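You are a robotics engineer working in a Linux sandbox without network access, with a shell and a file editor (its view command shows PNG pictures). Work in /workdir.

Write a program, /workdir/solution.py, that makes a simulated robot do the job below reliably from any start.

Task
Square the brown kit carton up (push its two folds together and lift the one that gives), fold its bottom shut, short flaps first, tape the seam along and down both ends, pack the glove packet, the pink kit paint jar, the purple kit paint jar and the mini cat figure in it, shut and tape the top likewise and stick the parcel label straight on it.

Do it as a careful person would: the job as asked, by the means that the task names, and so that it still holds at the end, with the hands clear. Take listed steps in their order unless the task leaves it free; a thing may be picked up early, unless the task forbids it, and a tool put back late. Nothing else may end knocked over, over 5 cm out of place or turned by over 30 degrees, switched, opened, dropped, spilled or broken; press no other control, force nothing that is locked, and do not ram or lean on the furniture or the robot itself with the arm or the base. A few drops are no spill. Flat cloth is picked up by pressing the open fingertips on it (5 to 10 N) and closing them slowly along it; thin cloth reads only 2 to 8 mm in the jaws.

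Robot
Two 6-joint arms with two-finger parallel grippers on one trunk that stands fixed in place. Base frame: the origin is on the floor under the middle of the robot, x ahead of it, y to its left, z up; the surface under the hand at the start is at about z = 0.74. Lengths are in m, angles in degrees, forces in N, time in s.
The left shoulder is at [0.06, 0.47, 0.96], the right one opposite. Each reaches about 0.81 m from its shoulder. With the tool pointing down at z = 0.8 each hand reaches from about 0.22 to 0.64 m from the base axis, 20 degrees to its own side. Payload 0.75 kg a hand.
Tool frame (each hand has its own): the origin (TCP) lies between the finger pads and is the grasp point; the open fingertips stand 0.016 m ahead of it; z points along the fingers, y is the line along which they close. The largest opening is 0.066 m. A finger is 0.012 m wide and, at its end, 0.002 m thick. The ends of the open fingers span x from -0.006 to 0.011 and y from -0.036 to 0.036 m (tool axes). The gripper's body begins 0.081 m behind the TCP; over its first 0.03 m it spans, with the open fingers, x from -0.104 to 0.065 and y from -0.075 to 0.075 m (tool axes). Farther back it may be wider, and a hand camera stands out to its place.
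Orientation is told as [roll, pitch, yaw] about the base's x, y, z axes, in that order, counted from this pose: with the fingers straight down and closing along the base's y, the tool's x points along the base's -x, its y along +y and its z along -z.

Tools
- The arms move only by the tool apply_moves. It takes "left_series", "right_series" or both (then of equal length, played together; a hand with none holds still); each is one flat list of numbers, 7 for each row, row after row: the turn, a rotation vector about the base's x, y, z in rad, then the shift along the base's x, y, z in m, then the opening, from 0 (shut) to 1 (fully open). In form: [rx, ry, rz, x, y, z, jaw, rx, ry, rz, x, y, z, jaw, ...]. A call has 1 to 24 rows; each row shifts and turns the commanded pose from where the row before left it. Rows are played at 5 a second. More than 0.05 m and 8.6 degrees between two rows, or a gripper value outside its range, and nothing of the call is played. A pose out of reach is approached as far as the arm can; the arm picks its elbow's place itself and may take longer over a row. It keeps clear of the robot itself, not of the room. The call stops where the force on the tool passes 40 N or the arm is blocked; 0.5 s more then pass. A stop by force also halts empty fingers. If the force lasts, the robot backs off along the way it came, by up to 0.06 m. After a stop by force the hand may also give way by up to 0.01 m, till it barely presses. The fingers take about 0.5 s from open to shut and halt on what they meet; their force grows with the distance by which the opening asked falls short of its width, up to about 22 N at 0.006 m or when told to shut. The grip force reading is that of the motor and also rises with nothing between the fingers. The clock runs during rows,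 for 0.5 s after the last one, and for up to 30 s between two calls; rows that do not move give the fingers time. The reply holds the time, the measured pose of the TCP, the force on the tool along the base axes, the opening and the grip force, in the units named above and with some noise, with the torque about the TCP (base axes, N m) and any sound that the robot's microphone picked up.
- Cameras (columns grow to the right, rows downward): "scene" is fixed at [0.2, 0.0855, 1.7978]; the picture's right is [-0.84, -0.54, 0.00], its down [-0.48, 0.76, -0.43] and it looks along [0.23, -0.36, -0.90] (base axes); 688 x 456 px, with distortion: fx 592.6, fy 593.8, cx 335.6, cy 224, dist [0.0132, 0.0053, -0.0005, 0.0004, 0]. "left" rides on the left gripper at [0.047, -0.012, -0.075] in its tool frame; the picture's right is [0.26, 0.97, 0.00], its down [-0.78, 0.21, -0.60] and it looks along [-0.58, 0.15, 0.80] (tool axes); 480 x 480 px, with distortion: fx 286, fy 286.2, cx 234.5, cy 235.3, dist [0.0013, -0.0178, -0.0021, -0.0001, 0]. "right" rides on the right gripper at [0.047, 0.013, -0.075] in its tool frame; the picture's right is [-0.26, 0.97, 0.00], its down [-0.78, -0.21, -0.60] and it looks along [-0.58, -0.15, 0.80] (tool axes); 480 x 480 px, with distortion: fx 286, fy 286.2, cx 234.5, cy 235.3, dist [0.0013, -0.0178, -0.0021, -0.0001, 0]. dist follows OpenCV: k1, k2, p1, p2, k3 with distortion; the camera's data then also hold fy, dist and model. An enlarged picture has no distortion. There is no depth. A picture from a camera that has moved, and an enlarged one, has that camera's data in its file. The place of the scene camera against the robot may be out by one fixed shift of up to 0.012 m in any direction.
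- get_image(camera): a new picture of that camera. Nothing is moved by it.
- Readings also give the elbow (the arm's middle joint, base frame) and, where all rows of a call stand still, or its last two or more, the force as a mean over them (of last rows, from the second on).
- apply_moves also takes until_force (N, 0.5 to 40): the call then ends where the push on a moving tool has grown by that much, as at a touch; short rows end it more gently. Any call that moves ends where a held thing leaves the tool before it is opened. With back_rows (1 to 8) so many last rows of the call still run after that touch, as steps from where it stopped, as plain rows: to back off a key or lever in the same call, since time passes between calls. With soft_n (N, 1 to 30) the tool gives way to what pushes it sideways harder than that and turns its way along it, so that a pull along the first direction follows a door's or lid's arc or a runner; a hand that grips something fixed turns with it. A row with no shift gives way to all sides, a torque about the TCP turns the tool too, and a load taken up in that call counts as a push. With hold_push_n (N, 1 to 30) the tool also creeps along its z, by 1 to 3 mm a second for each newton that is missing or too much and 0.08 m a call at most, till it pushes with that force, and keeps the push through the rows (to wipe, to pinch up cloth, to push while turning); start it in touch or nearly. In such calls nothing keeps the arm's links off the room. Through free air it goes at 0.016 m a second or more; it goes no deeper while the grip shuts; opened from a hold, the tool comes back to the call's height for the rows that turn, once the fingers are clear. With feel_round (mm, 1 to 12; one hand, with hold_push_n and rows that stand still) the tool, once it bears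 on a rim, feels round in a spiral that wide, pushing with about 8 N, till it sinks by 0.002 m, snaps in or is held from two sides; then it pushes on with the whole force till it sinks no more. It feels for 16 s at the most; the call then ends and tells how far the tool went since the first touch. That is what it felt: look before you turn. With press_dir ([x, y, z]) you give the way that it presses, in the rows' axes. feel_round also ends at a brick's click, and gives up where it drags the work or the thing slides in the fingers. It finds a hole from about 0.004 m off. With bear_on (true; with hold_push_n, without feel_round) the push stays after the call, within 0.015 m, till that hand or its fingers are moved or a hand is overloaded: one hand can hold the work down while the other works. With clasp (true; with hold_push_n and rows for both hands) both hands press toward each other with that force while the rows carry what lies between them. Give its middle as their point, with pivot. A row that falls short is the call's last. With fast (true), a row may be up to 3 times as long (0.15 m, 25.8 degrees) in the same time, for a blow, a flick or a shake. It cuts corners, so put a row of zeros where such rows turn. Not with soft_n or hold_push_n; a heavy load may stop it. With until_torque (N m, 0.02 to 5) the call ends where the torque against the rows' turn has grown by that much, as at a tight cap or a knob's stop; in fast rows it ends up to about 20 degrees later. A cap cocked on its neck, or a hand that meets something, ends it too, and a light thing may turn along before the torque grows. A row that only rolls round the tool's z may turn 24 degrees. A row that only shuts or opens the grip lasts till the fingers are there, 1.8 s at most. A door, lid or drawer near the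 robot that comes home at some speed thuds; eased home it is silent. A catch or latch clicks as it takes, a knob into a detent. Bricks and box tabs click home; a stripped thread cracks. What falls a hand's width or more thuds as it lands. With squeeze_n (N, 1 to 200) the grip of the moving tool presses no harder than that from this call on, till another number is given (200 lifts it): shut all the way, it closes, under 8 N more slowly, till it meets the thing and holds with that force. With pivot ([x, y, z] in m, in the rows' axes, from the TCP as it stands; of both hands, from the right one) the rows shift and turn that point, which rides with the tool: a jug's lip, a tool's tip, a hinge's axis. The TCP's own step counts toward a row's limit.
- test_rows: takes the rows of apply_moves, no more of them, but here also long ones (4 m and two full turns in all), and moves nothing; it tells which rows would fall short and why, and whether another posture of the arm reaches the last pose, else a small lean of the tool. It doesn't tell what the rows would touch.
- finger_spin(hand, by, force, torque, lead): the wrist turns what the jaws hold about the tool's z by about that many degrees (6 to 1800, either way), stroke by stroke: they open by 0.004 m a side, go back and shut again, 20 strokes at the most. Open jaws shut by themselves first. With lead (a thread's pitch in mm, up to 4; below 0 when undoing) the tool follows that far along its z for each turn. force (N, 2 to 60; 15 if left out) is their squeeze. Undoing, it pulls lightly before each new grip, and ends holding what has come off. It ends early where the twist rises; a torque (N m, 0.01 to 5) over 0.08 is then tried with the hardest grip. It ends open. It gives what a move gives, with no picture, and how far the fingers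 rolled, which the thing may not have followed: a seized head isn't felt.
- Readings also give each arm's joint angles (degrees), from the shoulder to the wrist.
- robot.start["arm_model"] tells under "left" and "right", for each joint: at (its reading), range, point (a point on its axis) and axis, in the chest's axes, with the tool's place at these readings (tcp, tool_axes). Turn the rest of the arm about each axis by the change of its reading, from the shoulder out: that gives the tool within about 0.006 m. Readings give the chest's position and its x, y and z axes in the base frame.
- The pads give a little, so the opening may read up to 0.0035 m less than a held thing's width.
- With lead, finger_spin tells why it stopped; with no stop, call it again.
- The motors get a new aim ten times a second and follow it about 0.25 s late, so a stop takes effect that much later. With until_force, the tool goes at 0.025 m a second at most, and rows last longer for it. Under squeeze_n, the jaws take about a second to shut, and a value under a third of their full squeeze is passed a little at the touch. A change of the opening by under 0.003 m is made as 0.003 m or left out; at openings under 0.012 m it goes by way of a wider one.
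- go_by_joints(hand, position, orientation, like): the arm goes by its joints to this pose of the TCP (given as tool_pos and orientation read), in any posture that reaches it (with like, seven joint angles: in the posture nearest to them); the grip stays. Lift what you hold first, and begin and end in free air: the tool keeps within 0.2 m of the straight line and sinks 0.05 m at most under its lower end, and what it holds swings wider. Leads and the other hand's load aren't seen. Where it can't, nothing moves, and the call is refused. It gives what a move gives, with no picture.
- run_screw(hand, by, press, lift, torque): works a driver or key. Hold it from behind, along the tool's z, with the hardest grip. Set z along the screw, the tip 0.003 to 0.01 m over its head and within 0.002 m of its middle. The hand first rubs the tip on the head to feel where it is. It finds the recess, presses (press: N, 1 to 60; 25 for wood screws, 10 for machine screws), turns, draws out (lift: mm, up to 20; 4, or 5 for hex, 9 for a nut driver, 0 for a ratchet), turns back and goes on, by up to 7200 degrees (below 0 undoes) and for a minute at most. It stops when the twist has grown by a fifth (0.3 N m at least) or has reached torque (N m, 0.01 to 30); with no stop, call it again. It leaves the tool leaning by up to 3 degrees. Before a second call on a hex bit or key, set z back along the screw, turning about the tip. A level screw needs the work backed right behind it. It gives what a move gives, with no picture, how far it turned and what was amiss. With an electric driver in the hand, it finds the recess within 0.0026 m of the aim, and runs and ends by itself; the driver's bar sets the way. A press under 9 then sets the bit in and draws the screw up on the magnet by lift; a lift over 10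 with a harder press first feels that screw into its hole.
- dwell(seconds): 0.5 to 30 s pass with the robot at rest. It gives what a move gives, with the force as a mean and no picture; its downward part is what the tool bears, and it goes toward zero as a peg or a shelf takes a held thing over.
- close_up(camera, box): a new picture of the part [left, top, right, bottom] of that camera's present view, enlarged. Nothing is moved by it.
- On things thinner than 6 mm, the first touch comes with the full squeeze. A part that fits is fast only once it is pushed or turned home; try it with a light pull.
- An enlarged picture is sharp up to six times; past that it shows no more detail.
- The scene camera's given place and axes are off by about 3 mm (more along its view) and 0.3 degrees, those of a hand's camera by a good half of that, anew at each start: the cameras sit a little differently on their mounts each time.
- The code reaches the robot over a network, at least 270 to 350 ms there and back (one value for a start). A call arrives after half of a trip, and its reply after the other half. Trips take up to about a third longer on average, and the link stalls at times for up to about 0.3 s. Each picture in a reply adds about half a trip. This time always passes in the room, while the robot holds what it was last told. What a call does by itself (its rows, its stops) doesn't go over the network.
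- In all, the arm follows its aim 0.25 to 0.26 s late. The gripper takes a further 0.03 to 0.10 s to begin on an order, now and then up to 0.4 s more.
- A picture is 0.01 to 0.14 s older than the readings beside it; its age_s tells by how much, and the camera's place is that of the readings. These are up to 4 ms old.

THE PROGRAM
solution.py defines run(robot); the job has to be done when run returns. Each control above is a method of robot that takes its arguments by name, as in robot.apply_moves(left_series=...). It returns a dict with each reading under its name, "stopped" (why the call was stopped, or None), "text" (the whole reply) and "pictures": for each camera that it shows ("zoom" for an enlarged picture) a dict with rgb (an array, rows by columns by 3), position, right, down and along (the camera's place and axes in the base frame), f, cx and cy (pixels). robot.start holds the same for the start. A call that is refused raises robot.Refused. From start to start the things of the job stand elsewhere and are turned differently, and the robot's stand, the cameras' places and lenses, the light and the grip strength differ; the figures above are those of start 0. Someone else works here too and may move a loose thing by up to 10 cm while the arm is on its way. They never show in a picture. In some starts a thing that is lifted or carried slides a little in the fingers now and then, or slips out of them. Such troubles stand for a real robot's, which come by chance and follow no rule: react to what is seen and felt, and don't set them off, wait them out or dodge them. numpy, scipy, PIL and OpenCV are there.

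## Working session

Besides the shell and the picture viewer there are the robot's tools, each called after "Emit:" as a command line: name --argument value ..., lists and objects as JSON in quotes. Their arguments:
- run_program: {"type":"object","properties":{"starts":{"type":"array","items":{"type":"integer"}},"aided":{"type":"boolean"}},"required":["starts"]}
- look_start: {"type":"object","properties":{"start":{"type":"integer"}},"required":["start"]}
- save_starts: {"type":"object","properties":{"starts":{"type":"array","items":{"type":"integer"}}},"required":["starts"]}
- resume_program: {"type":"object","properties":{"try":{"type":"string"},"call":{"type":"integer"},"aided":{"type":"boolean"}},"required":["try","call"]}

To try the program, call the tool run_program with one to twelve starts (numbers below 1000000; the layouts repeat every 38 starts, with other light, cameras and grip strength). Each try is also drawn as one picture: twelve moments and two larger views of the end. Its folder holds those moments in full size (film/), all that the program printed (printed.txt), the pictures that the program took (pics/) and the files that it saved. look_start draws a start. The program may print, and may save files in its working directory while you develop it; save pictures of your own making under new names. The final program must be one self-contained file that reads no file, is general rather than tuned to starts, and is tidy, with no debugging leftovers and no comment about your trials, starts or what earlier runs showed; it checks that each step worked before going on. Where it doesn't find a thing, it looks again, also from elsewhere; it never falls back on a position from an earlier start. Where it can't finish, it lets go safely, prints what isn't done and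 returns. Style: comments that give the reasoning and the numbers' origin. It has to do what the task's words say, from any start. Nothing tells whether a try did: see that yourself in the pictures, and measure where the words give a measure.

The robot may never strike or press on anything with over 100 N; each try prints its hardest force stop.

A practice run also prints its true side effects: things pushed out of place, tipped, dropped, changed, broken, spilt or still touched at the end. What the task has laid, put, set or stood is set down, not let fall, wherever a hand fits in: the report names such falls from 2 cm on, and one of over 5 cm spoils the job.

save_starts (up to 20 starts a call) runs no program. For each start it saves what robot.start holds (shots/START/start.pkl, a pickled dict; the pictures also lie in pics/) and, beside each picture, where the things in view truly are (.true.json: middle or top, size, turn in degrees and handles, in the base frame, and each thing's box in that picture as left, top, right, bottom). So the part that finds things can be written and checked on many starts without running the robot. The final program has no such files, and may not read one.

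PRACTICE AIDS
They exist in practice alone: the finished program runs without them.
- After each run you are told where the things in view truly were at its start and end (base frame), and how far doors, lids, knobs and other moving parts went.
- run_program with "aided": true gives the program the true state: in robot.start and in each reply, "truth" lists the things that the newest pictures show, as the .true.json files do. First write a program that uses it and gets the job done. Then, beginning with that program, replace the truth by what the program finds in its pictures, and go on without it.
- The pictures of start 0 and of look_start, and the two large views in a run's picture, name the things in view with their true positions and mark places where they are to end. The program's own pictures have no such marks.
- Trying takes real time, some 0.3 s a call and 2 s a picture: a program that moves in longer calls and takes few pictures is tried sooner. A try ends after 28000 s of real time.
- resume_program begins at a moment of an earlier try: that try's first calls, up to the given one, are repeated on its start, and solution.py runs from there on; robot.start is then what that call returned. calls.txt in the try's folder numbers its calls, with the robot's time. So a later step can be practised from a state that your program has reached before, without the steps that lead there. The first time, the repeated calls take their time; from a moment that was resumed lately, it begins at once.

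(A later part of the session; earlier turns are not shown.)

Emit:
run_program --starts '[269,270,271,272,273,274,275,276,277,278]'

```text
start 269: the program ran to its end; ended at 2068 s after 1137 calls; force stops 0; side effects: none; picture: runs/133_start269/film.png
truly, at the start (base frame, m): brown kit carton middle [0.443, -0.247, 0.742], turned -85.0 degrees; glove packet middle [0.301, -0.063, 0.753], turned -104.0 degrees; brown kit carton inside top [0.398, -0.251, 0.818], turned -85.0 degrees; kit paint jar middle [0.382, -0.05, 0.765], turned 103.0 degrees; kit paint jar middle [0.455, 0.175, 0.765], turned -64.0 degrees; mini cat figure middle [0.351, 0.068, 0.778], turned -15.0 degrees; parcel label middle [0.515, -0.009, 0.815], turned -78.0 degrees; brown kit carton left bottom flap middle [0.355, -0.22, 0.748], turned to 0.0 degrees (shut 90.0, open 0.0); brown kit carton front bottom flap middle [0.354, -0.255, 0.742], turned to 0.0 degrees (shut 90.0, open 0.0); brown kit carton left wall middle [0.439, -0.212, 0.748], turned to 2.0 degrees (shut 90.0, open 0.0); brown kit carton back bottom flap middle [0.368, -0.405, 0.751], turned to 0.0 degrees (shut 90.0, open 0.0); brown kit carton left top flap middle [0.524, -0.204, 0.748], turned to 0.0 degrees (shut 90.0, open 0.0); brown kit carton front top flap middle [0.531, -0.239, 0.742], turned to 0.0 degrees (shut 90.0, open 0.0); brown kit carton back wall middle [0.457, -0.396, 0.751], turned to 178.0 degrees (shut 90.0, open 0.0); label feeder middle [0.541, -0.004, 0.777], turned -78.0 degrees; brown kit carton back top flap middle [0.545, -0.388, 0.751], turned to 0.0 degrees (shut 90.0, open 0.0)
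truly, at the end (base frame, m): brown kit carton middle [0.294, -0.154, 0.792], turned 121.0 degrees; mini cat figure middle [0.363, -0.116, 0.782], turned 121.0 degrees; parcel label middle [0.387, -0.098, 0.846], turned -148.0 degrees; brown kit carton right wall middle [0.3, -0.015, 0.792], turned to 87.4 degrees (shut 90.0, open 0.0); brown kit carton right top flap middle [0.321, -0.047, 0.839], turned to 90.0 degrees (shut 90.0, open 0.0); red tape gun middle [0.518, -0.671, 0.769], turned -8.0 degrees; brown kit carton left top flap middle [0.395, -0.175, 0.838], turned to 91.8 degrees (shut 90.0, open 0.0); brown kit carton left wall middle [0.416, -0.207, 0.792], turned to 87.4 degrees (shut 90.0, open 0.0); brown kit carton back top flap middle [0.389, -0.088, 0.843], turned to 90.3 degrees (shut 90.0, open 0.0); brown kit carton front top flap middle [0.326, -0.134, 0.843], turned to 90.3 degrees (shut 90.0, open 0.0); brown kit carton back wall middle [0.422, -0.068, 0.792], turned to 92.6 degrees (shut 90.0, open 0.0)
truly, parts that move: brown kit carton left bottom flap turns from 90 (shut) to 0 (open) degrees: 0 at the start, 0 to 146 on the way, 89.7 at the end; brown kit carton front bottom flap turns from 90 (shut) to 0 (open) degrees: 0 at the start, -0.6 to 90.4 on the way, 90 at the end; brown kit carton left wall turns from 90 (shut) to 0 (open) degrees: 2 at the start, 2 to 135 on the way, 87.4 at the end; brown kit carton back bottom flap turns from 90 (shut) to 0 (open) degrees: 0 at the start, -7.2 to 90.4 on the way, 90 at the end; brown kit carton left top flap turns from 90 (shut) to 0 (open) degrees: 0 at the start, -1.4 to 155.4 on the way, 91.8 at the end; brown kit carton front top flap turns from 90 (shut) to 0 (open) degrees: 0 at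 the start, -102.7 to 90.4 on the way, 90.3 at the end; brown kit carton back wall turns from 90 (shut) to 0 (open) degrees: 178 at the start, 45 to 178 on the way, 92.6 at the end; brown kit carton back top flap turns from 90 (shut) to 0 (open) degrees: 0 at the start, -98.9 to 90.4 on the way, 90.3 at the end
The carton is packed, taped and labelled.

start 270: the program ran to its end; ended at 2633 s after 1356 calls; force stops 1, the hardest at 40 N; side effects: none; picture: runs/133_start270/film.png
truly, at the start (base frame, m): glove packet middle [0.406, 0.068, 0.753], turned -18.0 degrees; brown kit carton inside top [0.427, -0.156, 0.818], turned -118.0 degrees; kit paint jar middle [0.506, 0.037, 0.765], turned -179.0 degrees; kit paint jar middle [0.345, 0.178, 0.765], turned 126.0 degrees; mini cat figure middle [0.316, 0.018, 0.778], turned 3.0 degrees; parcel label middle [0.479, 0.243, 0.815], turned -89.0 degrees; brown kit carton front bottom flap middle [0.388, -0.136, 0.742], turned to 0.0 degrees (shut 90.0, open 0.0); brown kit carton left bottom flap middle [0.408, -0.106, 0.748], turned to 0.0 degrees (shut 90.0, open 0.0); brown kit carton back bottom flap middle [0.319, -0.268, 0.751], turned to 0.0 degrees (shut 90.0, open 0.0); brown kit carton left wall middle [0.483, -0.146, 0.748], turned to 2.0 degrees (shut 90.0, open 0.0); brown kit carton back wall middle [0.397, -0.31, 0.751], turned to 178.0 degrees (shut 90.0, open 0.0); label feeder middle [0.505, 0.243, 0.777], turned -89.0 degrees; brown kit carton left top flap middle [0.558, -0.185, 0.748], turned to 0.0 degrees (shut 90.0, open 0.0); brown kit carton front top flap middle [0.545, -0.218, 0.742], turned to 0.0 degrees (shut 90.0, open 0.0); brown kit carton back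 top flap middle [0.476, -0.351, 0.751], turned to 0.0 degrees (shut 90.0, open 0.0)
truly, at the end (base frame, m): brown kit carton middle [0.304, -0.161, 0.792], turned 127.0 degrees; mini cat figure middle [0.369, -0.114, 0.782], turned 118.0 degrees; parcel label middle [0.393, -0.095, 0.845], turned -143.0 degrees; brown kit carton left top flap middle [0.406, -0.172, 0.838], turned to 91.3 degrees (shut 90.0, open 0.0); brown kit carton front top flap middle [0.334, -0.138, 0.843], turned to 90.3 degrees (shut 90.0, open 0.0); label feeder middle [0.505, 0.243, 0.777], turned -89.0 degrees; brown kit carton left wall middle [0.431, -0.202, 0.792], turned to 87.4 degrees (shut 90.0, open 0.0); brown kit carton right top flap middle [0.32, -0.053, 0.839], turned to 90.3 degrees (shut 90.0, open 0.0); brown kit carton right wall middle [0.296, -0.023, 0.792], turned to 87.4 degrees (shut 90.0, open 0.0); brown kit carton back top flap middle [0.392, -0.087, 0.843], turned to 90.3 degrees (shut 90.0, open 0.0); red tape gun middle [0.474, -0.623, 0.769], turned -8.0 degrees; brown kit carton back wall middle [0.423, -0.064, 0.792], turned to 92.6 degrees (shut 90.0, open 0.0)
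truly, parts that move: brown kit carton front bottom flap turns from 90 (shut) to 0 (open) degrees: 0 at the start, -1 to 90.4 on the way, 90 at the end; brown kit carton left bottom flap turns from 90 (shut) to 0 (open) degrees: 0 at the start, -0.1 to 149.5 on the way, 89.7 at the end; brown kit carton back bottom flap turns from 90 (shut) to 0 (open) degrees: 0 at the start, -7.6 to 90.4 on the way, 90 at the end; brown kit carton left wall turns from 90 (shut) to 0 (open) degrees: 2 at the start, 2 to 135 on the way, 87.4 at the end; brown kit carton back wall turns from 90 (shut) to 0 (open) degrees: 178 at the start, 45 to 178 on the way, 92.6 at the end; brown kit carton left top flap turns from 90 (shut) to 0 (open) degrees: 0 at the start, -0.8 to 152.1 on the way, 91.3 at the end; brown kit carton front top flap turns from 90 (shut) to 0 (open) degrees: 0 at the start, -104.3 to 90.4 on the way, 90.3 at the end; brown kit carton back top flap turns from 90 (shut) to 0 (open) degrees: 0 at the start, -100.6 to 90.4 on the way, 90.3 at the end
The carton is packed, taped and labelled.

start 271: the program ran to its end; ended at 1744 s after 969 calls; force stops 0; side effects: none; picture: runs/133_start271/film.png
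truly, at the start (base frame, m): brown kit carton middle [0.424, -0.156, 0.742], turned -90.0 degrees; glove packet middle [0.295, 0.053, 0.753], turned 60.0 degrees; brown kit carton inside top [0.379, -0.155, 0.818], turned -90.0 degrees; kit paint jar middle [0.433, 0.094, 0.765], turned -130.0 degrees; kit paint jar middle [0.581, -0.019, 0.765], turned 121.0 degrees; mini cat figure middle [0.489, 0.275, 0.778], turned 71.0 degrees; parcel label middle [0.6, 0.133, 0.815], turned -95.0 degrees; brown kit carton left bottom flap middle [0.339, -0.12, 0.748], turned to 0.0 degrees (shut 90.0, open 0.0); brown kit carton front bottom flap middle [0.335, -0.155, 0.742], turned to 0.0 degrees (shut 90.0, open 0.0); brown kit carton left wall middle [0.424, -0.12, 0.748], turned to 2.0 degrees (shut 90.0, open 0.0); brown kit carton back bottom flap middle [0.335, -0.305, 0.751], turned to 0.0 degrees (shut 90.0, open 0.0); brown kit carton back wall middle [0.424, -0.305, 0.751], turned to 178.0 degrees (shut 90.0, open 0.0); brown kit carton left top flap middle [0.509, -0.121, 0.748], turned to 0.0 degrees (shut 90.0, open 0.0); brown kit carton front top flap middle [0.513, -0.156, 0.742], turned to 0.0 degrees (shut 90.0, open 0.0); brown kit carton back top flap middle [0.512, -0.306, 0.751], turned to 0.0 degrees (shut 90.0, open 0.0)
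truly, at the end (base frame, m): brown kit carton middle [0.304, -0.158, 0.792], turned 121.0 degrees; mini cat figure middle [0.375, -0.122, 0.782], turned 116.0 degrees; parcel label middle [0.394, -0.1, 0.845], turned -149.0 degrees; brown kit carton left top flap middle [0.404, -0.18, 0.836], turned to 95.4 degrees (shut 90.0, open 0.0); brown kit carton front top flap middle [0.336, -0.138, 0.843], turned to 90.3 degrees (shut 90.0, open 0.0); brown kit carton left wall middle [0.425, -0.212, 0.792], turned to 87.4 degrees (shut 90.0, open 0.0); red tape gun middle [0.482, -0.595, 0.769], turned 23.0 degrees; brown kit carton right wall middle [0.311, -0.019, 0.792], turned to 87.4 degrees (shut 90.0, open 0.0); brown kit carton right top flap middle [0.332, -0.051, 0.839], turned to 90.4 degrees (shut 90.0, open 0.0); brown kit carton back top flap middle [0.399, -0.093, 0.843], turned to 90.3 degrees (shut 90.0, open 0.0); brown kit carton back wall middle [0.432, -0.073, 0.792], turned to 92.6 degrees (shut 90.0, open 0.0)
truly, parts that move: brown kit carton left bottom flap turns from 90 (shut) to 0 (open) degrees: 0 at the start, 0 to 156.4 on the way, 91.3 at the end; brown kit carton front bottom flap turns from 90 (shut) to 0 (open) degrees: 0 at the start, -1.1 to 90.5 on the way, 90 at the end; brown kit carton left wall turns from 90 (shut) to 0 (open) degrees: 2 at the start, 2 to 135 on the way, 87.4 at the end; brown kit carton back bottom flap turns from 90 (shut) to 0 (open) degrees: 0 at the start, -6.5 to 90.5 on the way, 90 at the end; brown kit carton back wall turns from 90 (shut) to 0 (open) degrees: 178 at the start, 45 to 178 on the way, 92.6 at the end; brown kit carton left top flap turns from 90 (shut) to 0 (open) degrees: 0 at the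 start, -0.9 to 158.5 on the way, 95.4 at the end; brown kit carton front top flap turns from 90 (shut) to 0 (open) degrees: 0 at the start, -102.7 to 90.4 on the way, 90.3 at the end; brown kit carton back top flap turns from 90 (shut) to 0 (open) degrees: 0 at the start, -100.7 to 90.4 on the way, 90.3 at the end
The carton is packed, taped and labelled.

start 272: the program ran to its end; ended at 1739 s after 945 calls; force stops 0; side effects: none; picture: runs/133_start272/film.png
truly, at the start (base frame, m): glove packet middle [0.352, 0.351, 0.753], turned 67.0 degrees; brown kit carton inside top [0.354, -0.001, 0.818], turned -108.0 degrees; kit paint jar middle [0.338, 0.231, 0.765], turned 96.0 degrees; kit paint jar middle [0.474, 0.252, 0.765], turned -142.0 degrees; mini cat figure middle [0.442, 0.174, 0.778], turned -100.0 degrees; parcel label middle [0.602, 0.171, 0.815], turned -111.0 degrees; brown kit carton back wall middle [0.351, -0.157, 0.751], turned to 178.0 degrees (shut 90.0, open 0.0); brown kit carton back bottom flap middle [0.266, -0.13, 0.751], turned to 0.0 degrees (shut 90.0, open 0.0); brown kit carton front bottom flap middle [0.311, 0.013, 0.742], turned to 0.0 degrees (shut 90.0, open 0.0); brown kit carton left wall middle [0.407, 0.019, 0.748], turned to 2.0 degrees (shut 90.0, open 0.0); brown kit carton left bottom flap middle [0.326, 0.045, 0.748], turned to 0.0 degrees (shut 90.0, open 0.0); brown kit carton back top flap middle [0.435, -0.184, 0.751], turned to 0.0 degrees (shut 90.0, open 0.0); brown kit carton front top flap middle [0.481, -0.041, 0.742], turned to 0.0 degrees (shut 90.0, open 0.0); brown kit carton left top flap middle [0.488, -0.006, 0.748], turned to 0.0 degrees (shut 90.0, open 0.0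); label feeder middle [0.627, 0.162, 0.777], turned -111.0 degrees
truly, at the end (base frame, m): brown kit carton middle [0.292, -0.159, 0.792], turned 123.0 degrees; mini cat figure middle [0.359, -0.121, 0.782], turned -48.0 degrees; parcel label middle [0.381, -0.097, 0.845], turned -147.0 degrees; brown kit carton left top flap middle [0.394, -0.177, 0.839], turned to 90.6 degrees (shut 90.0, open 0.0); brown kit carton front top flap middle [0.324, -0.138, 0.843], turned to 90.3 degrees (shut 90.0, open 0.0); brown kit carton left wall middle [0.416, -0.208, 0.792], turned to 87.4 degrees (shut 90.0, open 0.0); red tape gun middle [0.459, -0.527, 0.769], turned 11.0 degrees; brown kit carton right wall middle [0.293, -0.02, 0.792], turned to 87.4 degrees (shut 90.0, open 0.0); brown kit carton right top flap middle [0.316, -0.051, 0.839], turned to 90.2 degrees (shut 90.0, open 0.0); brown kit carton back top flap middle [0.385, -0.09, 0.843], turned to 90.3 degrees (shut 90.0, open 0.0); brown kit carton back wall middle [0.417, -0.069, 0.792], turned to 92.6 degrees (shut 90.0, open 0.0); label feeder middle [0.627, 0.162, 0.777], turned -111.0 degrees
truly, parts that move: brown kit carton back wall turns from 90 (shut) to 0 (open) degrees: 178 at the start, 45 to 178 on the way, 92.6 at the end; brown kit carton back bottom flap turns from 90 (shut) to 0 (open) degrees: 0 at the start, -7.3 to 90.4 on the way, 90 at the end; brown kit carton front bottom flap turns from 90 (shut) to 0 (open) degrees: 0 at the start, -1.5 to 90.5 on the way, 90 at the end; brown kit carton left wall turns from 90 (shut) to 0 (open) degrees: 2 at the start, 2 to 135 on the way, 87.4 at the end; brown kit carton left bottom flap turns from 90 (shut) to 0 (open) degrees: 0 at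 the start, 0 to 156.2 on the way, 91.4 at the end; brown kit carton back top flap turns from 90 (shut) to 0 (open) degrees: 0 at the start, -101.2 to 90.4 on the way, 90.3 at the end; brown kit carton front top flap turns from 90 (shut) to 0 (open) degrees: 0 at the start, -102.8 to 90.3 on the way, 90.3 at the end; brown kit carton left top flap turns from 90 (shut) to 0 (open) degrees: 0 at the start, -1.3 to 151.3 on the way, 90.6 at the end
The carton is packed, taped and labelled.

start 273: the program ran to its end; ended at 2454 s after 1302 calls; force stops 0; side effects: none; picture: runs/133_start273/film.png
truly, at the start (base frame, m): brown kit carton middle [0.417, -0.251, 0.742], turned -78.0 degrees; glove packet middle [0.494, -0.038, 0.753], turned 94.0 degrees; brown kit carton inside top [0.374, -0.26, 0.818], turned -78.0 degrees; kit paint jar middle [0.52, 0.164, 0.765], turned -27.0 degrees; kit paint jar middle [0.62, -0.094, 0.765], turned -123.0 degrees; mini cat figure middle [0.375, 0.024, 0.778], turned 122.0 degrees; parcel label middle [0.617, 0.068, 0.815], turned -84.0 degrees; brown kit carton back wall middle [0.448, -0.398, 0.751], turned to 178.0 degrees (shut 90.0, open 0.0); brown kit carton left wall middle [0.41, -0.216, 0.748], turned to 2.0 degrees (shut 90.0, open 0.0); brown kit carton back bottom flap middle [0.361, -0.416, 0.751], turned to 0.0 degrees (shut 90.0, open 0.0); brown kit carton front bottom flap middle [0.33, -0.269, 0.742], turned to 0.0 degrees (shut 90.0, open 0.0); brown kit carton left bottom flap middle [0.327, -0.234, 0.748], turned to 0.0 degrees (shut 90.0, open 0.0); brown kit carton back top flap middle [0.535, -0.379, 0.751], turned to 0.0 degrees (shut 90.0, open 0.0); brown kit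 carton front top flap middle [0.504, -0.233, 0.742], turned to 0.0 degrees (shut 90.0, open 0.0); brown kit carton left top flap middle [0.493, -0.199, 0.748], turned to 0.0 degrees (shut 90.0, open 0.0); red tape gun middle [0.487, -0.636, 0.769], turned -10.0 degrees
truly, at the end (base frame, m): brown kit carton middle [0.297, -0.162, 0.792], turned 121.0 degrees; mini cat figure middle [0.364, -0.124, 0.782], turned -56.0 degrees; parcel label middle [0.391, -0.105, 0.845], turned -150.0 degrees; brown kit carton left top flap middle [0.398, -0.184, 0.837], turned to 92.5 degrees (shut 90.0, open 0.0); brown kit carton front top flap middle [0.33, -0.143, 0.843], turned to 90.3 degrees (shut 90.0, open 0.0); brown kit carton left wall middle [0.419, -0.216, 0.792], turned to 87.4 degrees (shut 90.0, open 0.0); brown kit carton right wall middle [0.304, -0.024, 0.792], turned to 87.4 degrees (shut 90.0, open 0.0); brown kit carton right top flap middle [0.325, -0.056, 0.839], turned to 90.0 degrees (shut 90.0, open 0.0); brown kit carton back top flap middle [0.393, -0.098, 0.843], turned to 90.3 degrees (shut 90.0, open 0.0); red tape gun middle [0.491, -0.642, 0.769], turned -9.0 degrees; brown kit carton back wall middle [0.426, -0.078, 0.792], turned to 92.6 degrees (shut 90.0, open 0.0)
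truly, parts that move: brown kit carton back wall turns from 90 (shut) to 0 (open) degrees: 178 at the start, 46 to 178 on the way, 92.6 at the end; brown kit carton left wall turns from 90 (shut) to 0 (open) degrees: 2 at the start, 2 to 134 on the way, 87.4 at the end; brown kit carton back bottom flap turns from 90 (shut) to 0 (open) degrees: 0 at the start, -7.7 to 90.4 on the way, 90 at the end; brown kit carton front bottom flap turns from 90 (shut) to 0 (open) degrees: 0 at the start, -0.9 to 90.5 on the way, 90 at the end; brown kit carton left bottom flap turns from 90 (shut) to 0 (open) degrees: 0 at the start, -0.7 to 156.8 on the way, 91.7 at the end; brown kit carton back top flap turns from 90 (shut) to 0 (open) degrees: 0 at the start, -99.7 to 90.4 on the way, 90.3 at the end; brown kit carton front top flap turns from 90 (shut) to 0 (open) degrees: 0 at the start, -104 to 90.3 on the way, 90.3 at the end; brown kit carton left top flap turns from 90 (shut) to 0 (open) degrees: 0 at the start, -1.9 to 155 on the way, 92.5 at the end
The carton is packed, taped and labelled.

start 274: the program ran to its end; ended at 1922 s after 1078 calls; force stops 0; side effects: none; picture: runs/133_start274/film.png
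truly, at the start (base frame, m): brown kit carton middle [0.433, -0.253, 0.742], turned -78.0 degrees; glove packet middle [0.405, -0.028, 0.753], turned -121.0 degrees; brown kit carton inside top [0.39, -0.263, 0.818], turned -78.0 degrees; kit paint jar middle [0.345, 0.146, 0.765], turned -37.0 degrees; kit paint jar middle [0.453, 0.15, 0.765], turned 31.0 degrees; mini cat figure middle [0.544, -0.041, 0.778], turned -8.0 degrees; parcel label middle [0.585, 0.077, 0.815], turned -78.0 degrees; brown kit carton back bottom flap middle [0.378, -0.419, 0.751], turned to 0.0 degrees (shut 90.0, open 0.0); brown kit carton back wall middle [0.465, -0.4, 0.751], turned to 178.0 degrees (shut 90.0, open 0.0); brown kit carton front bottom flap middle [0.346, -0.272, 0.742], turned to 0.0 degrees (shut 90.0, open 0.0); brown kit carton left bottom flap middle [0.343, -0.237, 0.748], turned to 0.0 degrees (shut 90.0, open 0.0); brown kit carton left wall middle [0.426, -0.219, 0.748], turned to 2.0 degrees (shut 90.0, open 0.0); label feeder middle [0.611, 0.082, 0.777], turned -78.0 degrees; brown kit carton back top flap middle [0.552, -0.381, 0.751], turned to 0.0 degrees (shut 90.0, open 0.0); brown kit carton front top flap middle [0.52, -0.234, 0.742], turned to 0.0 degrees (shut 90.0, open 0.0); brown kit carton left top flap middle [0.509, -0.201, 0.748], turned to 0.0 degrees (shut 90.0, open 0.0)
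truly, at the end (base frame, m): brown kit carton middle [0.302, -0.155, 0.792], turned 122.0 degrees; mini cat figure middle [0.367, -0.116, 0.782], turned -60.0 degrees; parcel label middle [0.392, -0.098, 0.845], turned -149.0 degrees; brown kit carton left top flap middle [0.403, -0.175, 0.836], turned to 94.1 degrees (shut 90.0, open 0.0); brown kit carton front top flap middle [0.334, -0.135, 0.843], turned to 90.3 degrees (shut 90.0, open 0.0); brown kit carton left wall middle [0.425, -0.206, 0.792], turned to 87.5 degrees (shut 90.0, open 0.0); brown kit carton right wall middle [0.306, -0.017, 0.792], turned to 87.5 degrees (shut 90.0, open 0.0); brown kit carton right top flap middle [0.327, -0.048, 0.837], turned to 92.7 degrees (shut 90.0, open 0.0); brown kit carton back top flap middle [0.396, -0.088, 0.843], turned to 90.4 degrees (shut 90.0, open 0.0); red tape gun middle [0.465, -0.644, 0.769], turned 7.0 degrees; brown kit carton back wall middle [0.429, -0.068, 0.792], turned to 92.5 degrees (shut 90.0, open 0.0)
truly, parts that move: brown kit carton back bottom flap turns from 90 (shut) to 0 (open) degrees: 0 at the start, -7.7 to 90.4 on the way, 90 at the end; brown kit carton back wall turns from 90 (shut) to 0 (open) degrees: 178 at the start, 45 to 178 on the way, 92.5 at the end; brown kit carton front bottom flap turns from 90 (shut) to 0 (open) degrees: 0 at the start, -2.3 to 90.5 on the way, 90 at the end; brown kit carton left bottom flap turns from 90 (shut) to 0 (open) degrees: 0 at the start, -0.2 to 155.5 on the way, 90.7 at the end; brown kit carton left wall turns from 90 (shut) to 0 (open) degrees: 2 at the start, 2 to 135 on the way, 87.5 at the end; brown kit carton back top flap turns from 90 (shut) to 0 (open) degrees: 0 at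 the start, -99.4 to 90.4 on the way, 90.4 at the end; brown kit carton front top flap turns from 90 (shut) to 0 (open) degrees: 0 at the start, -104.2 to 90.4 on the way, 90.3 at the end; brown kit carton left top flap turns from 90 (shut) to 0 (open) degrees: 0 at the start, -0.6 to 156.2 on the way, 94.1 at the end
The carton is packed, taped and labelled.

start 275: the program ran to its end; ended at 1872 s after 1043 calls; force stops 0; side effects: none; picture: runs/133_start275/film.png
truly, at the start (base frame, m): brown kit carton middle [0.443, -0.163, 0.742], turned -105.0 degrees; glove packet middle [0.293, 0.053, 0.753], turned -111.0 degrees; brown kit carton inside top [0.4, -0.151, 0.818], turned -105.0 degrees; kit paint jar middle [0.363, 0.148, 0.765], turned 179.0 degrees; kit paint jar middle [0.454, 0.163, 0.765], turned -75.0 degrees; mini cat figure middle [0.407, 0.045, 0.778], turned 51.0 degrees; parcel label middle [0.558, 0.132, 0.815], turned -62.0 degrees; brown kit carton left bottom flap middle [0.37, -0.107, 0.748], turned to 0.0 degrees (shut 90.0, open 0.0); brown kit carton front bottom flap middle [0.357, -0.14, 0.742], turned to 0.0 degrees (shut 90.0, open 0.0); brown kit carton left wall middle [0.452, -0.129, 0.748], turned to 2.0 degrees (shut 90.0, open 0.0); label feeder middle [0.581, 0.144, 0.777], turned -62.0 degrees; brown kit carton back bottom flap middle [0.318, -0.285, 0.751], turned to 0.0 degrees (shut 90.0, open 0.0); brown kit carton back wall middle [0.404, -0.308, 0.751], turned to 178.0 degrees (shut 90.0, open 0.0); brown kit carton left top flap middle [0.534, -0.151, 0.748], turned to 0.0 degrees (shut 90.0, open 0.0); brown kit carton front top flap middle [0.528, -0.186, 0.742], turned to 0.0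 degrees (shut 90.0, open 0.0); brown kit carton back top flap middle [0.49, -0.331, 0.751], turned to 0.0 degrees (shut 90.0, open 0.0)
truly, at the end (base frame, m): brown kit carton middle [0.305, -0.156, 0.792], turned 125.0 degrees; mini cat figure middle [0.366, -0.114, 0.782], turned 131.0 degrees; parcel label middle [0.392, -0.093, 0.845], turned -145.0 degrees; red tape gun middle [0.486, -0.535, 0.769], turned 35.0 degrees; brown kit carton right wall middle [0.301, -0.018, 0.792], turned to 87.4 degrees (shut 90.0, open 0.0); brown kit carton right top flap middle [0.324, -0.048, 0.839], turned to 90.2 degrees (shut 90.0, open 0.0); brown kit carton left top flap middle [0.407, -0.17, 0.838], turned to 91.7 degrees (shut 90.0, open 0.0); label feeder middle [0.581, 0.144, 0.777], turned -62.0 degrees; brown kit carton back top flap middle [0.395, -0.084, 0.843], turned to 90.3 degrees (shut 90.0, open 0.0); brown kit carton left wall middle [0.43, -0.2, 0.792], turned to 87.4 degrees (shut 90.0, open 0.0); brown kit carton front top flap middle [0.336, -0.134, 0.843], turned to 90.3 degrees (shut 90.0, open 0.0); brown kit carton back wall middle [0.426, -0.062, 0.792], turned to 92.6 degrees (shut 90.0, open 0.0)
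truly, parts that move: brown kit carton left bottom flap turns from 90 (shut) to 0 (open) degrees: 0 at the start, 0 to 149.1 on the way, 89.7 at the end; brown kit carton front bottom flap turns from 90 (shut) to 0 (open) degrees: 0 at the start, -1.7 to 90.4 on the way, 90 at the end; brown kit carton left wall turns from 90 (shut) to 0 (open) degrees: 2 at the start, 2 to 135 on the way, 87.4 at the end; brown kit carton back bottom flap turns from 90 (shut) to 0 (open) degrees: 0 at the start, -6 to 90.4 on the way, 90 at the end; brown kit carton back wall turns from 90 (shut) to 0 (open) degrees: 178 at the start, 45 to 178 on the way, 92.6 at the end; brown kit carton left top flap turns from 90 (shut) to 0 (open) degrees: 0 at the start, -1 to 152.9 on the way, 91.7 at the end; brown kit carton front top flap turns from 90 (shut) to 0 (open) degrees: 0 at the start, -104.7 to 90.4 on the way, 90.3 at the end; brown kit carton back top flap turns from 90 (shut) to 0 (open) degrees: 0 at the start, -98.9 to 90.4 on the way, 90.3 at the end
The carton is packed, taped and labelled.

start 276: the program ran to its end; ended at 1946 s after 1078 calls; force stops 0; side effects: none; picture: runs/133_start276/film.png
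truly, at the start (base frame, m): brown kit carton middle [0.456, -0.153, 0.742], turned -110.0 degrees; glove packet middle [0.38, 0.165, 0.753], turned 102.0 degrees; brown kit carton inside top [0.415, -0.138, 0.818], turned -110.0 degrees; kit paint jar middle [0.592, 0.019, 0.765], turned -49.0 degrees; kit paint jar middle [0.388, 0.039, 0.765], turned 171.0 degrees; mini cat figure middle [0.475, 0.086, 0.778], turned 109.0 degrees; parcel label middle [0.585, 0.148, 0.815], turned -68.0 degrees; brown kit carton left bottom flap middle [0.389, -0.091, 0.748], turned to 0.0 degrees (shut 90.0, open 0.0); brown kit carton front bottom flap middle [0.373, -0.123, 0.742], turned to 0.0 degrees (shut 90.0, open 0.0); brown kit carton back bottom flap middle [0.322, -0.264, 0.751], turned to 0.0 degrees (shut 90.0, open 0.0); label feeder middle [0.609, 0.158, 0.777], turned -68.0 degrees; brown kit carton left wall middle [0.468, -0.12, 0.748], turned to 2.0 degrees (shut 90.0, open 0.0); brown kit carton back wall middle [0.405, -0.294, 0.751], turned to 178.0 degrees (shut 90.0, open 0.0); brown kit carton left top flap middle [0.548, -0.15, 0.748], turned to 0.0 degrees (shut 90.0, open 0.0); brown kit carton front top flap middle [0.54, -0.184, 0.742], turned to 0.0 degrees (shut 90.0, open 0.0); brown kit carton back top flap middle [0.489, -0.325, 0.751], turned to 0.0 degrees (shut 90.0, open 0.0)
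truly, at the end (base frame, m): brown kit carton middle [0.306, -0.169, 0.792], turned 126.0 degrees; mini cat figure middle [0.37, -0.124, 0.782], turned -48.0 degrees; parcel label middle [0.392, -0.102, 0.845], turned -143.0 degrees; brown kit carton right top flap middle [0.324, -0.061, 0.839], turned to 90.4 degrees (shut 90.0, open 0.0); brown kit carton right wall middle [0.3, -0.031, 0.792], turned to 87.5 degrees (shut 90.0, open 0.0); brown kit carton left top flap middle [0.408, -0.181, 0.838], turned to 92.3 degrees (shut 90.0, open 0.0); brown kit carton left wall middle [0.432, -0.211, 0.792], turned to 87.5 degrees (shut 90.0, open 0.0); brown kit carton front top flap middle [0.337, -0.146, 0.843], turned to 90.2 degrees (shut 90.0, open 0.0); brown kit carton back top flap middle [0.395, -0.095, 0.843], turned to 90.2 degrees (shut 90.0, open 0.0); red tape gun middle [0.576, -0.599, 0.769], turned -7.0 degrees; label feeder middle [0.609, 0.158, 0.777], turned -68.0 degrees; brown kit carton back wall middle [0.426, -0.073, 0.792], turned to 92.5 degrees (shut 90.0, open 0.0)
truly, parts that move: brown kit carton left bottom flap turns from 90 (shut) to 0 (open) degrees: 0 at the start, -0.1 to 152.9 on the way, 89.7 at the end; brown kit carton front bottom flap turns from 90 (shut) to 0 (open) degrees: 0 at the start, -0.8 to 90.4 on the way, 90 at the end; brown kit carton back bottom flap turns from 90 (shut) to 0 (open) degrees: 0 at the start, -8.1 to 90.4 on the way, 90 at the end; brown kit carton left wall turns from 90 (shut) to 0 (open) degrees: 2 at the start, 2 to 135 on the way, 87.5 at the end; brown kit carton back wall turns from 90 (shut) to 0 (open) degrees: 178 at the start, 45 to 178 on the way, 92.5 at the end; brown kit carton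 left top flap turns from 90 (shut) to 0 (open) degrees: 0 at the start, -0.1 to 153.7 on the way, 92.3 at the end; brown kit carton front top flap turns from 90 (shut) to 0 (open) degrees: 0 at the start, -101.7 to 90.4 on the way, 90.2 at the end; brown kit carton back top flap turns from 90 (shut) to 0 (open) degrees: 0 at the start, -100.3 to 90.3 on the way, 90.2 at the end
The carton is packed, taped and labelled.

start 277: the program ran to its end; ended at 2019 s after 1129 calls; force stops 0; side effects: none; picture: runs/133_start277/film.png
truly, at the start (base frame, m): brown kit carton middle [0.372, -0.192, 0.742], turned -88.0 degrees; glove packet middle [0.438, 0.097, 0.753], turned 149.0 degrees; brown kit carton inside top [0.327, -0.194, 0.818], turned -88.0 degrees; kit paint jar middle [0.41, -0.016, 0.765], turned 34.0 degrees; kit paint jar middle [0.459, 0.19, 0.765], turned 15.0 degrees; mini cat figure middle [0.279, 0.001, 0.778], turned 65.0 degrees; parcel label middle [0.567, 0.134, 0.815], turned -72.0 degrees; label feeder middle [0.592, 0.142, 0.777], turned -72.0 degrees; brown kit carton left bottom flap middle [0.286, -0.16, 0.748], turned to 0.0 degrees (shut 90.0, open 0.0); brown kit carton front bottom flap middle [0.283, -0.195, 0.742], turned to 0.0 degrees (shut 90.0, open 0.0); brown kit carton left wall middle [0.371, -0.157, 0.748], turned to 2.0 degrees (shut 90.0, open 0.0); brown kit carton left top flap middle [0.455, -0.155, 0.748], turned to 0.0 degrees (shut 90.0, open 0.0); brown kit carton back bottom flap middle [0.287, -0.345, 0.751], turned to 0.0 degrees (shut 90.0, open 0.0); brown kit carton back wall middle [0.376, -0.342, 0.751], turned to 178.0 degrees (shut 90.0, open 0.0); brown kit carton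 front top flap middle [0.46, -0.19, 0.742], turned to 0.0 degrees (shut 90.0, open 0.0); brown kit carton back top flap middle [0.465, -0.34, 0.751], turned to 0.0 degrees (shut 90.0, open 0.0)
truly, at the end (base frame, m): brown kit carton middle [0.303, -0.159, 0.792], turned 125.0 degrees; mini cat figure middle [0.365, -0.117, 0.782], turned 133.0 degrees; parcel label middle [0.391, -0.097, 0.845], turned -145.0 degrees; brown kit carton left top flap middle [0.405, -0.173, 0.838], turned to 91.8 degrees (shut 90.0, open 0.0); brown kit carton front top flap middle [0.334, -0.137, 0.843], turned to 90.3 degrees (shut 90.0, open 0.0); brown kit carton left wall middle [0.428, -0.204, 0.792], turned to 87.8 degrees (shut 90.0, open 0.0); red tape gun middle [0.453, -0.586, 0.769], turned 25.0 degrees; brown kit carton right wall middle [0.3, -0.021, 0.792], turned to 87.8 degrees (shut 90.0, open 0.0); brown kit carton right top flap middle [0.323, -0.051, 0.839], turned to 90.4 degrees (shut 90.0, open 0.0); brown kit carton back top flap middle [0.394, -0.088, 0.843], turned to 90.3 degrees (shut 90.0, open 0.0); label feeder middle [0.592, 0.142, 0.777], turned -72.0 degrees; brown kit carton back wall middle [0.425, -0.066, 0.792], turned to 92.2 degrees (shut 90.0, open 0.0)
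truly, parts that move: brown kit carton left bottom flap turns from 90 (shut) to 0 (open) degrees: 0 at the start, 0 to 153.1 on the way, 89.7 at the end; brown kit carton front bottom flap turns from 90 (shut) to 0 (open) degrees: 0 at the start, -0.8 to 90.4 on the way, 90 at the end; brown kit carton left wall turns from 90 (shut) to 0 (open) degrees: 2 at the start, 2 to 135 on the way, 87.8 at the end; brown kit carton left top flap turns from 90 (shut) to 0 (open) degrees: 0 at the start, -1.3 to 152.3 on the way, 91.8 at the end; brown kit carton back bottom flap turns from 90 (shut) to 0 (open) degrees: 0 at the start, -6.7 to 90.4 on the way, 90 at the end; brown kit carton back wall turns from 90 (shut) to 0 (open) degrees: 178 at the start, 45 to 178 on the way, 92.2 at the end; brown kit carton front top flap turns from 90 (shut) to 0 (open) degrees: 0 at the start, -103.3 to 90.4 on the way, 90.3 at the end; brown kit carton back top flap turns from 90 (shut) to 0 (open) degrees: 0 at the start, -101.1 to 90.4 on the way, 90.3 at the end
The carton is packed, taped and labelled.

start 278: the program ran to its end; ended at 1557 s after 903 calls; force stops 1, the hardest at 40 N; side effects: none; picture: runs/133_start278/film.png
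truly, at the start (base frame, m): glove packet middle [0.447, 0.049, 0.753], turned 79.0 degrees; brown kit carton inside top [0.407, -0.143, 0.818], turned -103.0 degrees; kit paint jar middle [0.326, 0.16, 0.765], turned -100.0 degrees; kit paint jar middle [0.396, 0.249, 0.765], turned 69.0 degrees; mini cat figure middle [0.53, 0.012, 0.778], turned -90.0 degrees; parcel label middle [0.614, 0.107, 0.815], turned -86.0 degrees; brown kit carton front bottom flap middle [0.364, -0.133, 0.742], turned to 0.0 degrees (shut 90.0, open 0.0); brown kit carton left bottom flap middle [0.375, -0.1, 0.748], turned to 0.0 degrees (shut 90.0, open 0.0); brown kit carton back bottom flap middle [0.331, -0.279, 0.751], turned to 0.0 degrees (shut 90.0, open 0.0); brown kit carton left wall middle [0.458, -0.119, 0.748], turned to 2.0 degrees (shut 90.0, open 0.0); brown kit carton back wall middle [0.417, -0.299, 0.751], turned to 178.0 degrees (shut 90.0, open 0.0); brown kit carton left top flap middle [0.541, -0.137, 0.748], turned to 0.0 degrees (shut 90.0, open 0.0); brown kit carton front top flap middle [0.537, -0.172, 0.742], turned to 0.0 degrees (shut 90.0, open 0.0); brown kit carton back top flap middle [0.504, -0.319, 0.751], turned to 0.0 degrees (shut 90.0, open 0.0)
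truly, at the end (base frame, m): brown kit carton middle [0.437, -0.068, 0.866], turned 121.0 degrees; glove packet middle [0.477, 0.359, 0.753], turned -180.0 degrees; brown kit carton inside top [0.372, -0.108, 0.911], turned 121.0 degrees; kit paint jar middle [0.371, 0.38, 0.765], turned -60.0 degrees; kit paint jar middle [0.396, 0.249, 0.765], turned 69.0 degrees; mini cat figure middle [0.587, 0.333, 0.778], turned -149.0 degrees; parcel label middle [0.614, 0.107, 0.815], turned -86.0 degrees; brown kit carton left bottom flap middle [0.41, -0.168, 0.911], turned to 92.6 degrees (shut 90.0, open 0.0); brown kit carton left wall middle [0.428, -0.201, 0.866], turned to 87.4 degrees (shut 90.0, open 0.0); brown kit carton right wall middle [0.312, -0.01, 0.866], turned to 87.4 degrees (shut 90.0, open 0.0); brown kit carton back bottom flap middle [0.336, -0.123, 0.917], turned to 90.3 degrees (shut 90.0, open 0.0); brown kit carton right bottom flap middle [0.33, -0.043, 0.913], turned to 90.3 degrees (shut 90.0, open 0.0); brown kit carton back wall middle [0.303, -0.143, 0.866], turned to 92.6 degrees (shut 90.0, open 0.0); brown kit carton front bottom flap middle [0.405, -0.088, 0.917], turned to 90.3 degrees (shut 90.0, open 0.0); brown kit carton right top flap middle [0.312, -0.01, 0.782], turned to 0.9 degrees (shut 90.0, open 0.0); brown kit carton left top flap middle [0.428, -0.201, 0.782], turned to -0.4 degrees (shut 90.0, open 0.0)
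truly, parts that move: brown kit carton front bottom flap turns from 90 (shut) to 0 (open) degrees: 0 at the start, -1.1 to 90.4 on the way, 90.3 at the end; brown kit carton left bottom flap turns from 90 (shut) to 0 (open) degrees: 0 at the start, 0 to 153.7 on the way, 92.6 at the end; brown kit carton back bottom flap turns from 90 (shut) to 0 (open) degrees: 0 at the start, -8.1 to 90.3 on the way, 90.3 at the end; brown kit carton left wall turns from 90 (shut) to 0 (open) degrees: 2 at the start, 2 to 135 on the way, 87.4 at the end; brown kit carton back wall turns from 90 (shut) to 0 (open) degrees: 178 at the start, 45 to 178 on the way, 92.6 at the end; brown kit carton left top flap turns from 90 (shut) to 0 (open) degrees: 0 at the start, -0.5 to 0.1 on the way, -0.4 at the end; brown kit carton front top flap turns from 90 (shut) to 0 (open) degrees: 0 at the start, -1.4 to 8.5 on the way, 0.6 at the end; brown kit carton back top flap turns from 90 (shut) to 0 (open) degrees: 0 at the start, -3.5 to 2 on the way, 1 at the end
Trying again, as the tape gun has slipped out of the fingers.
Trying again, as the tape gun cannot be picked up.
Trying again, as the tape gun cannot be picked up.
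Trying again, as the tape gun cannot be picked up.
Trying again, as the tape gun cannot be picked up.
Trying again, as the tape gun cannot be picked up.
Trying again, as the tape gun cannot be picked up.
Trying again, as the right hand cannot reach [ 0.67 -0.42  0.83].
Trying again, as the right hand cannot reach [ 0.67 -0.42  0.83].
Trying again, as the right hand cannot reach [ 0.67 -0.42  0.83].
Trying again, as the right hand cannot reach [ 0.67 -0.42  0.83].
Stopped: the tape does not hold. Not done: taping the bottom, packing the four things, shutting and taping the top, sticking the label on straight, putting back what was moved aside.
```

```bash
cd /workdir; ls runs/133_start269 runs/133_start269/film; ls runs/133_start278/pics | tail -70 | tr '\n' ' '; grep -n -i -E "left the tool|thud|stop" runs/133_start278/calls.txt | head; sed -n '420,430p' runs/133_start278/calls.txt | cut -c1-200
```

```text
runs/133_start269:
calls.txt
film
film.png
pics
printed.txt
solution.py

runs/133_start269/film:
00_0s.png
01_57s.png
02_136s.png
03_219s.png
04_341s.png
05_524s.png
06_716s.png
07_934s.png
08_1158s.png
09_1430s.png
10_1762s.png
11_2068s.png
645_right.json 645_right.png 647_zoom.json 647_zoom.png 664_zoom.json 664_zoom.png 677_zoom.json 677_zoom.png 680_right.json 680_right.png 683_right.json 683_right.png 686_right.json 686_right.png 702_right.json 702_right.png 715_right.json 715_right.png 720_right.json 720_right.png 734_right.json 734_right.png 744_right.json 744_right.png 758_zoom.json 758_zoom.png 763_right.json 763_right.png 776_right.json 776_right.png 789_right.json 789_right.png 806_right.json 806_right.png 820_right.json 820_right.png 834_right.json 834_right.png 849_right.json 849_right.png 866_right.json 866_right.png 880_zoom.json 880_zoom.png 884_right.json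 884_right.png 897_right.json 897_right.png 912_right.json 912_right.png 929_right.json 929_right.png 934_right.json 934_right.png 939_right.json 939_right.png 945_right.json 945_right.png 957_right.json 957_right.png 961_zoom.json 961_zoom.png 962_zoom.json 962_zoom.png 963_zoom.json 963_zoom.png 964_zoom.json 964_zoom.png 965_zoom.json 965_zoom.png 420 780.5 s apply_moves
421 780.9 s get_image
422 784.6 s apply_moves
423 785.6 s apply_moves
424 787.3 s apply_moves
425 788.4 s apply_moves
426 790.2 s apply_moves
427 791.7 s apply_moves
428 793.3 s apply_moves
429 794.3 s apply_moves
430 795.5 s apply_moves
```

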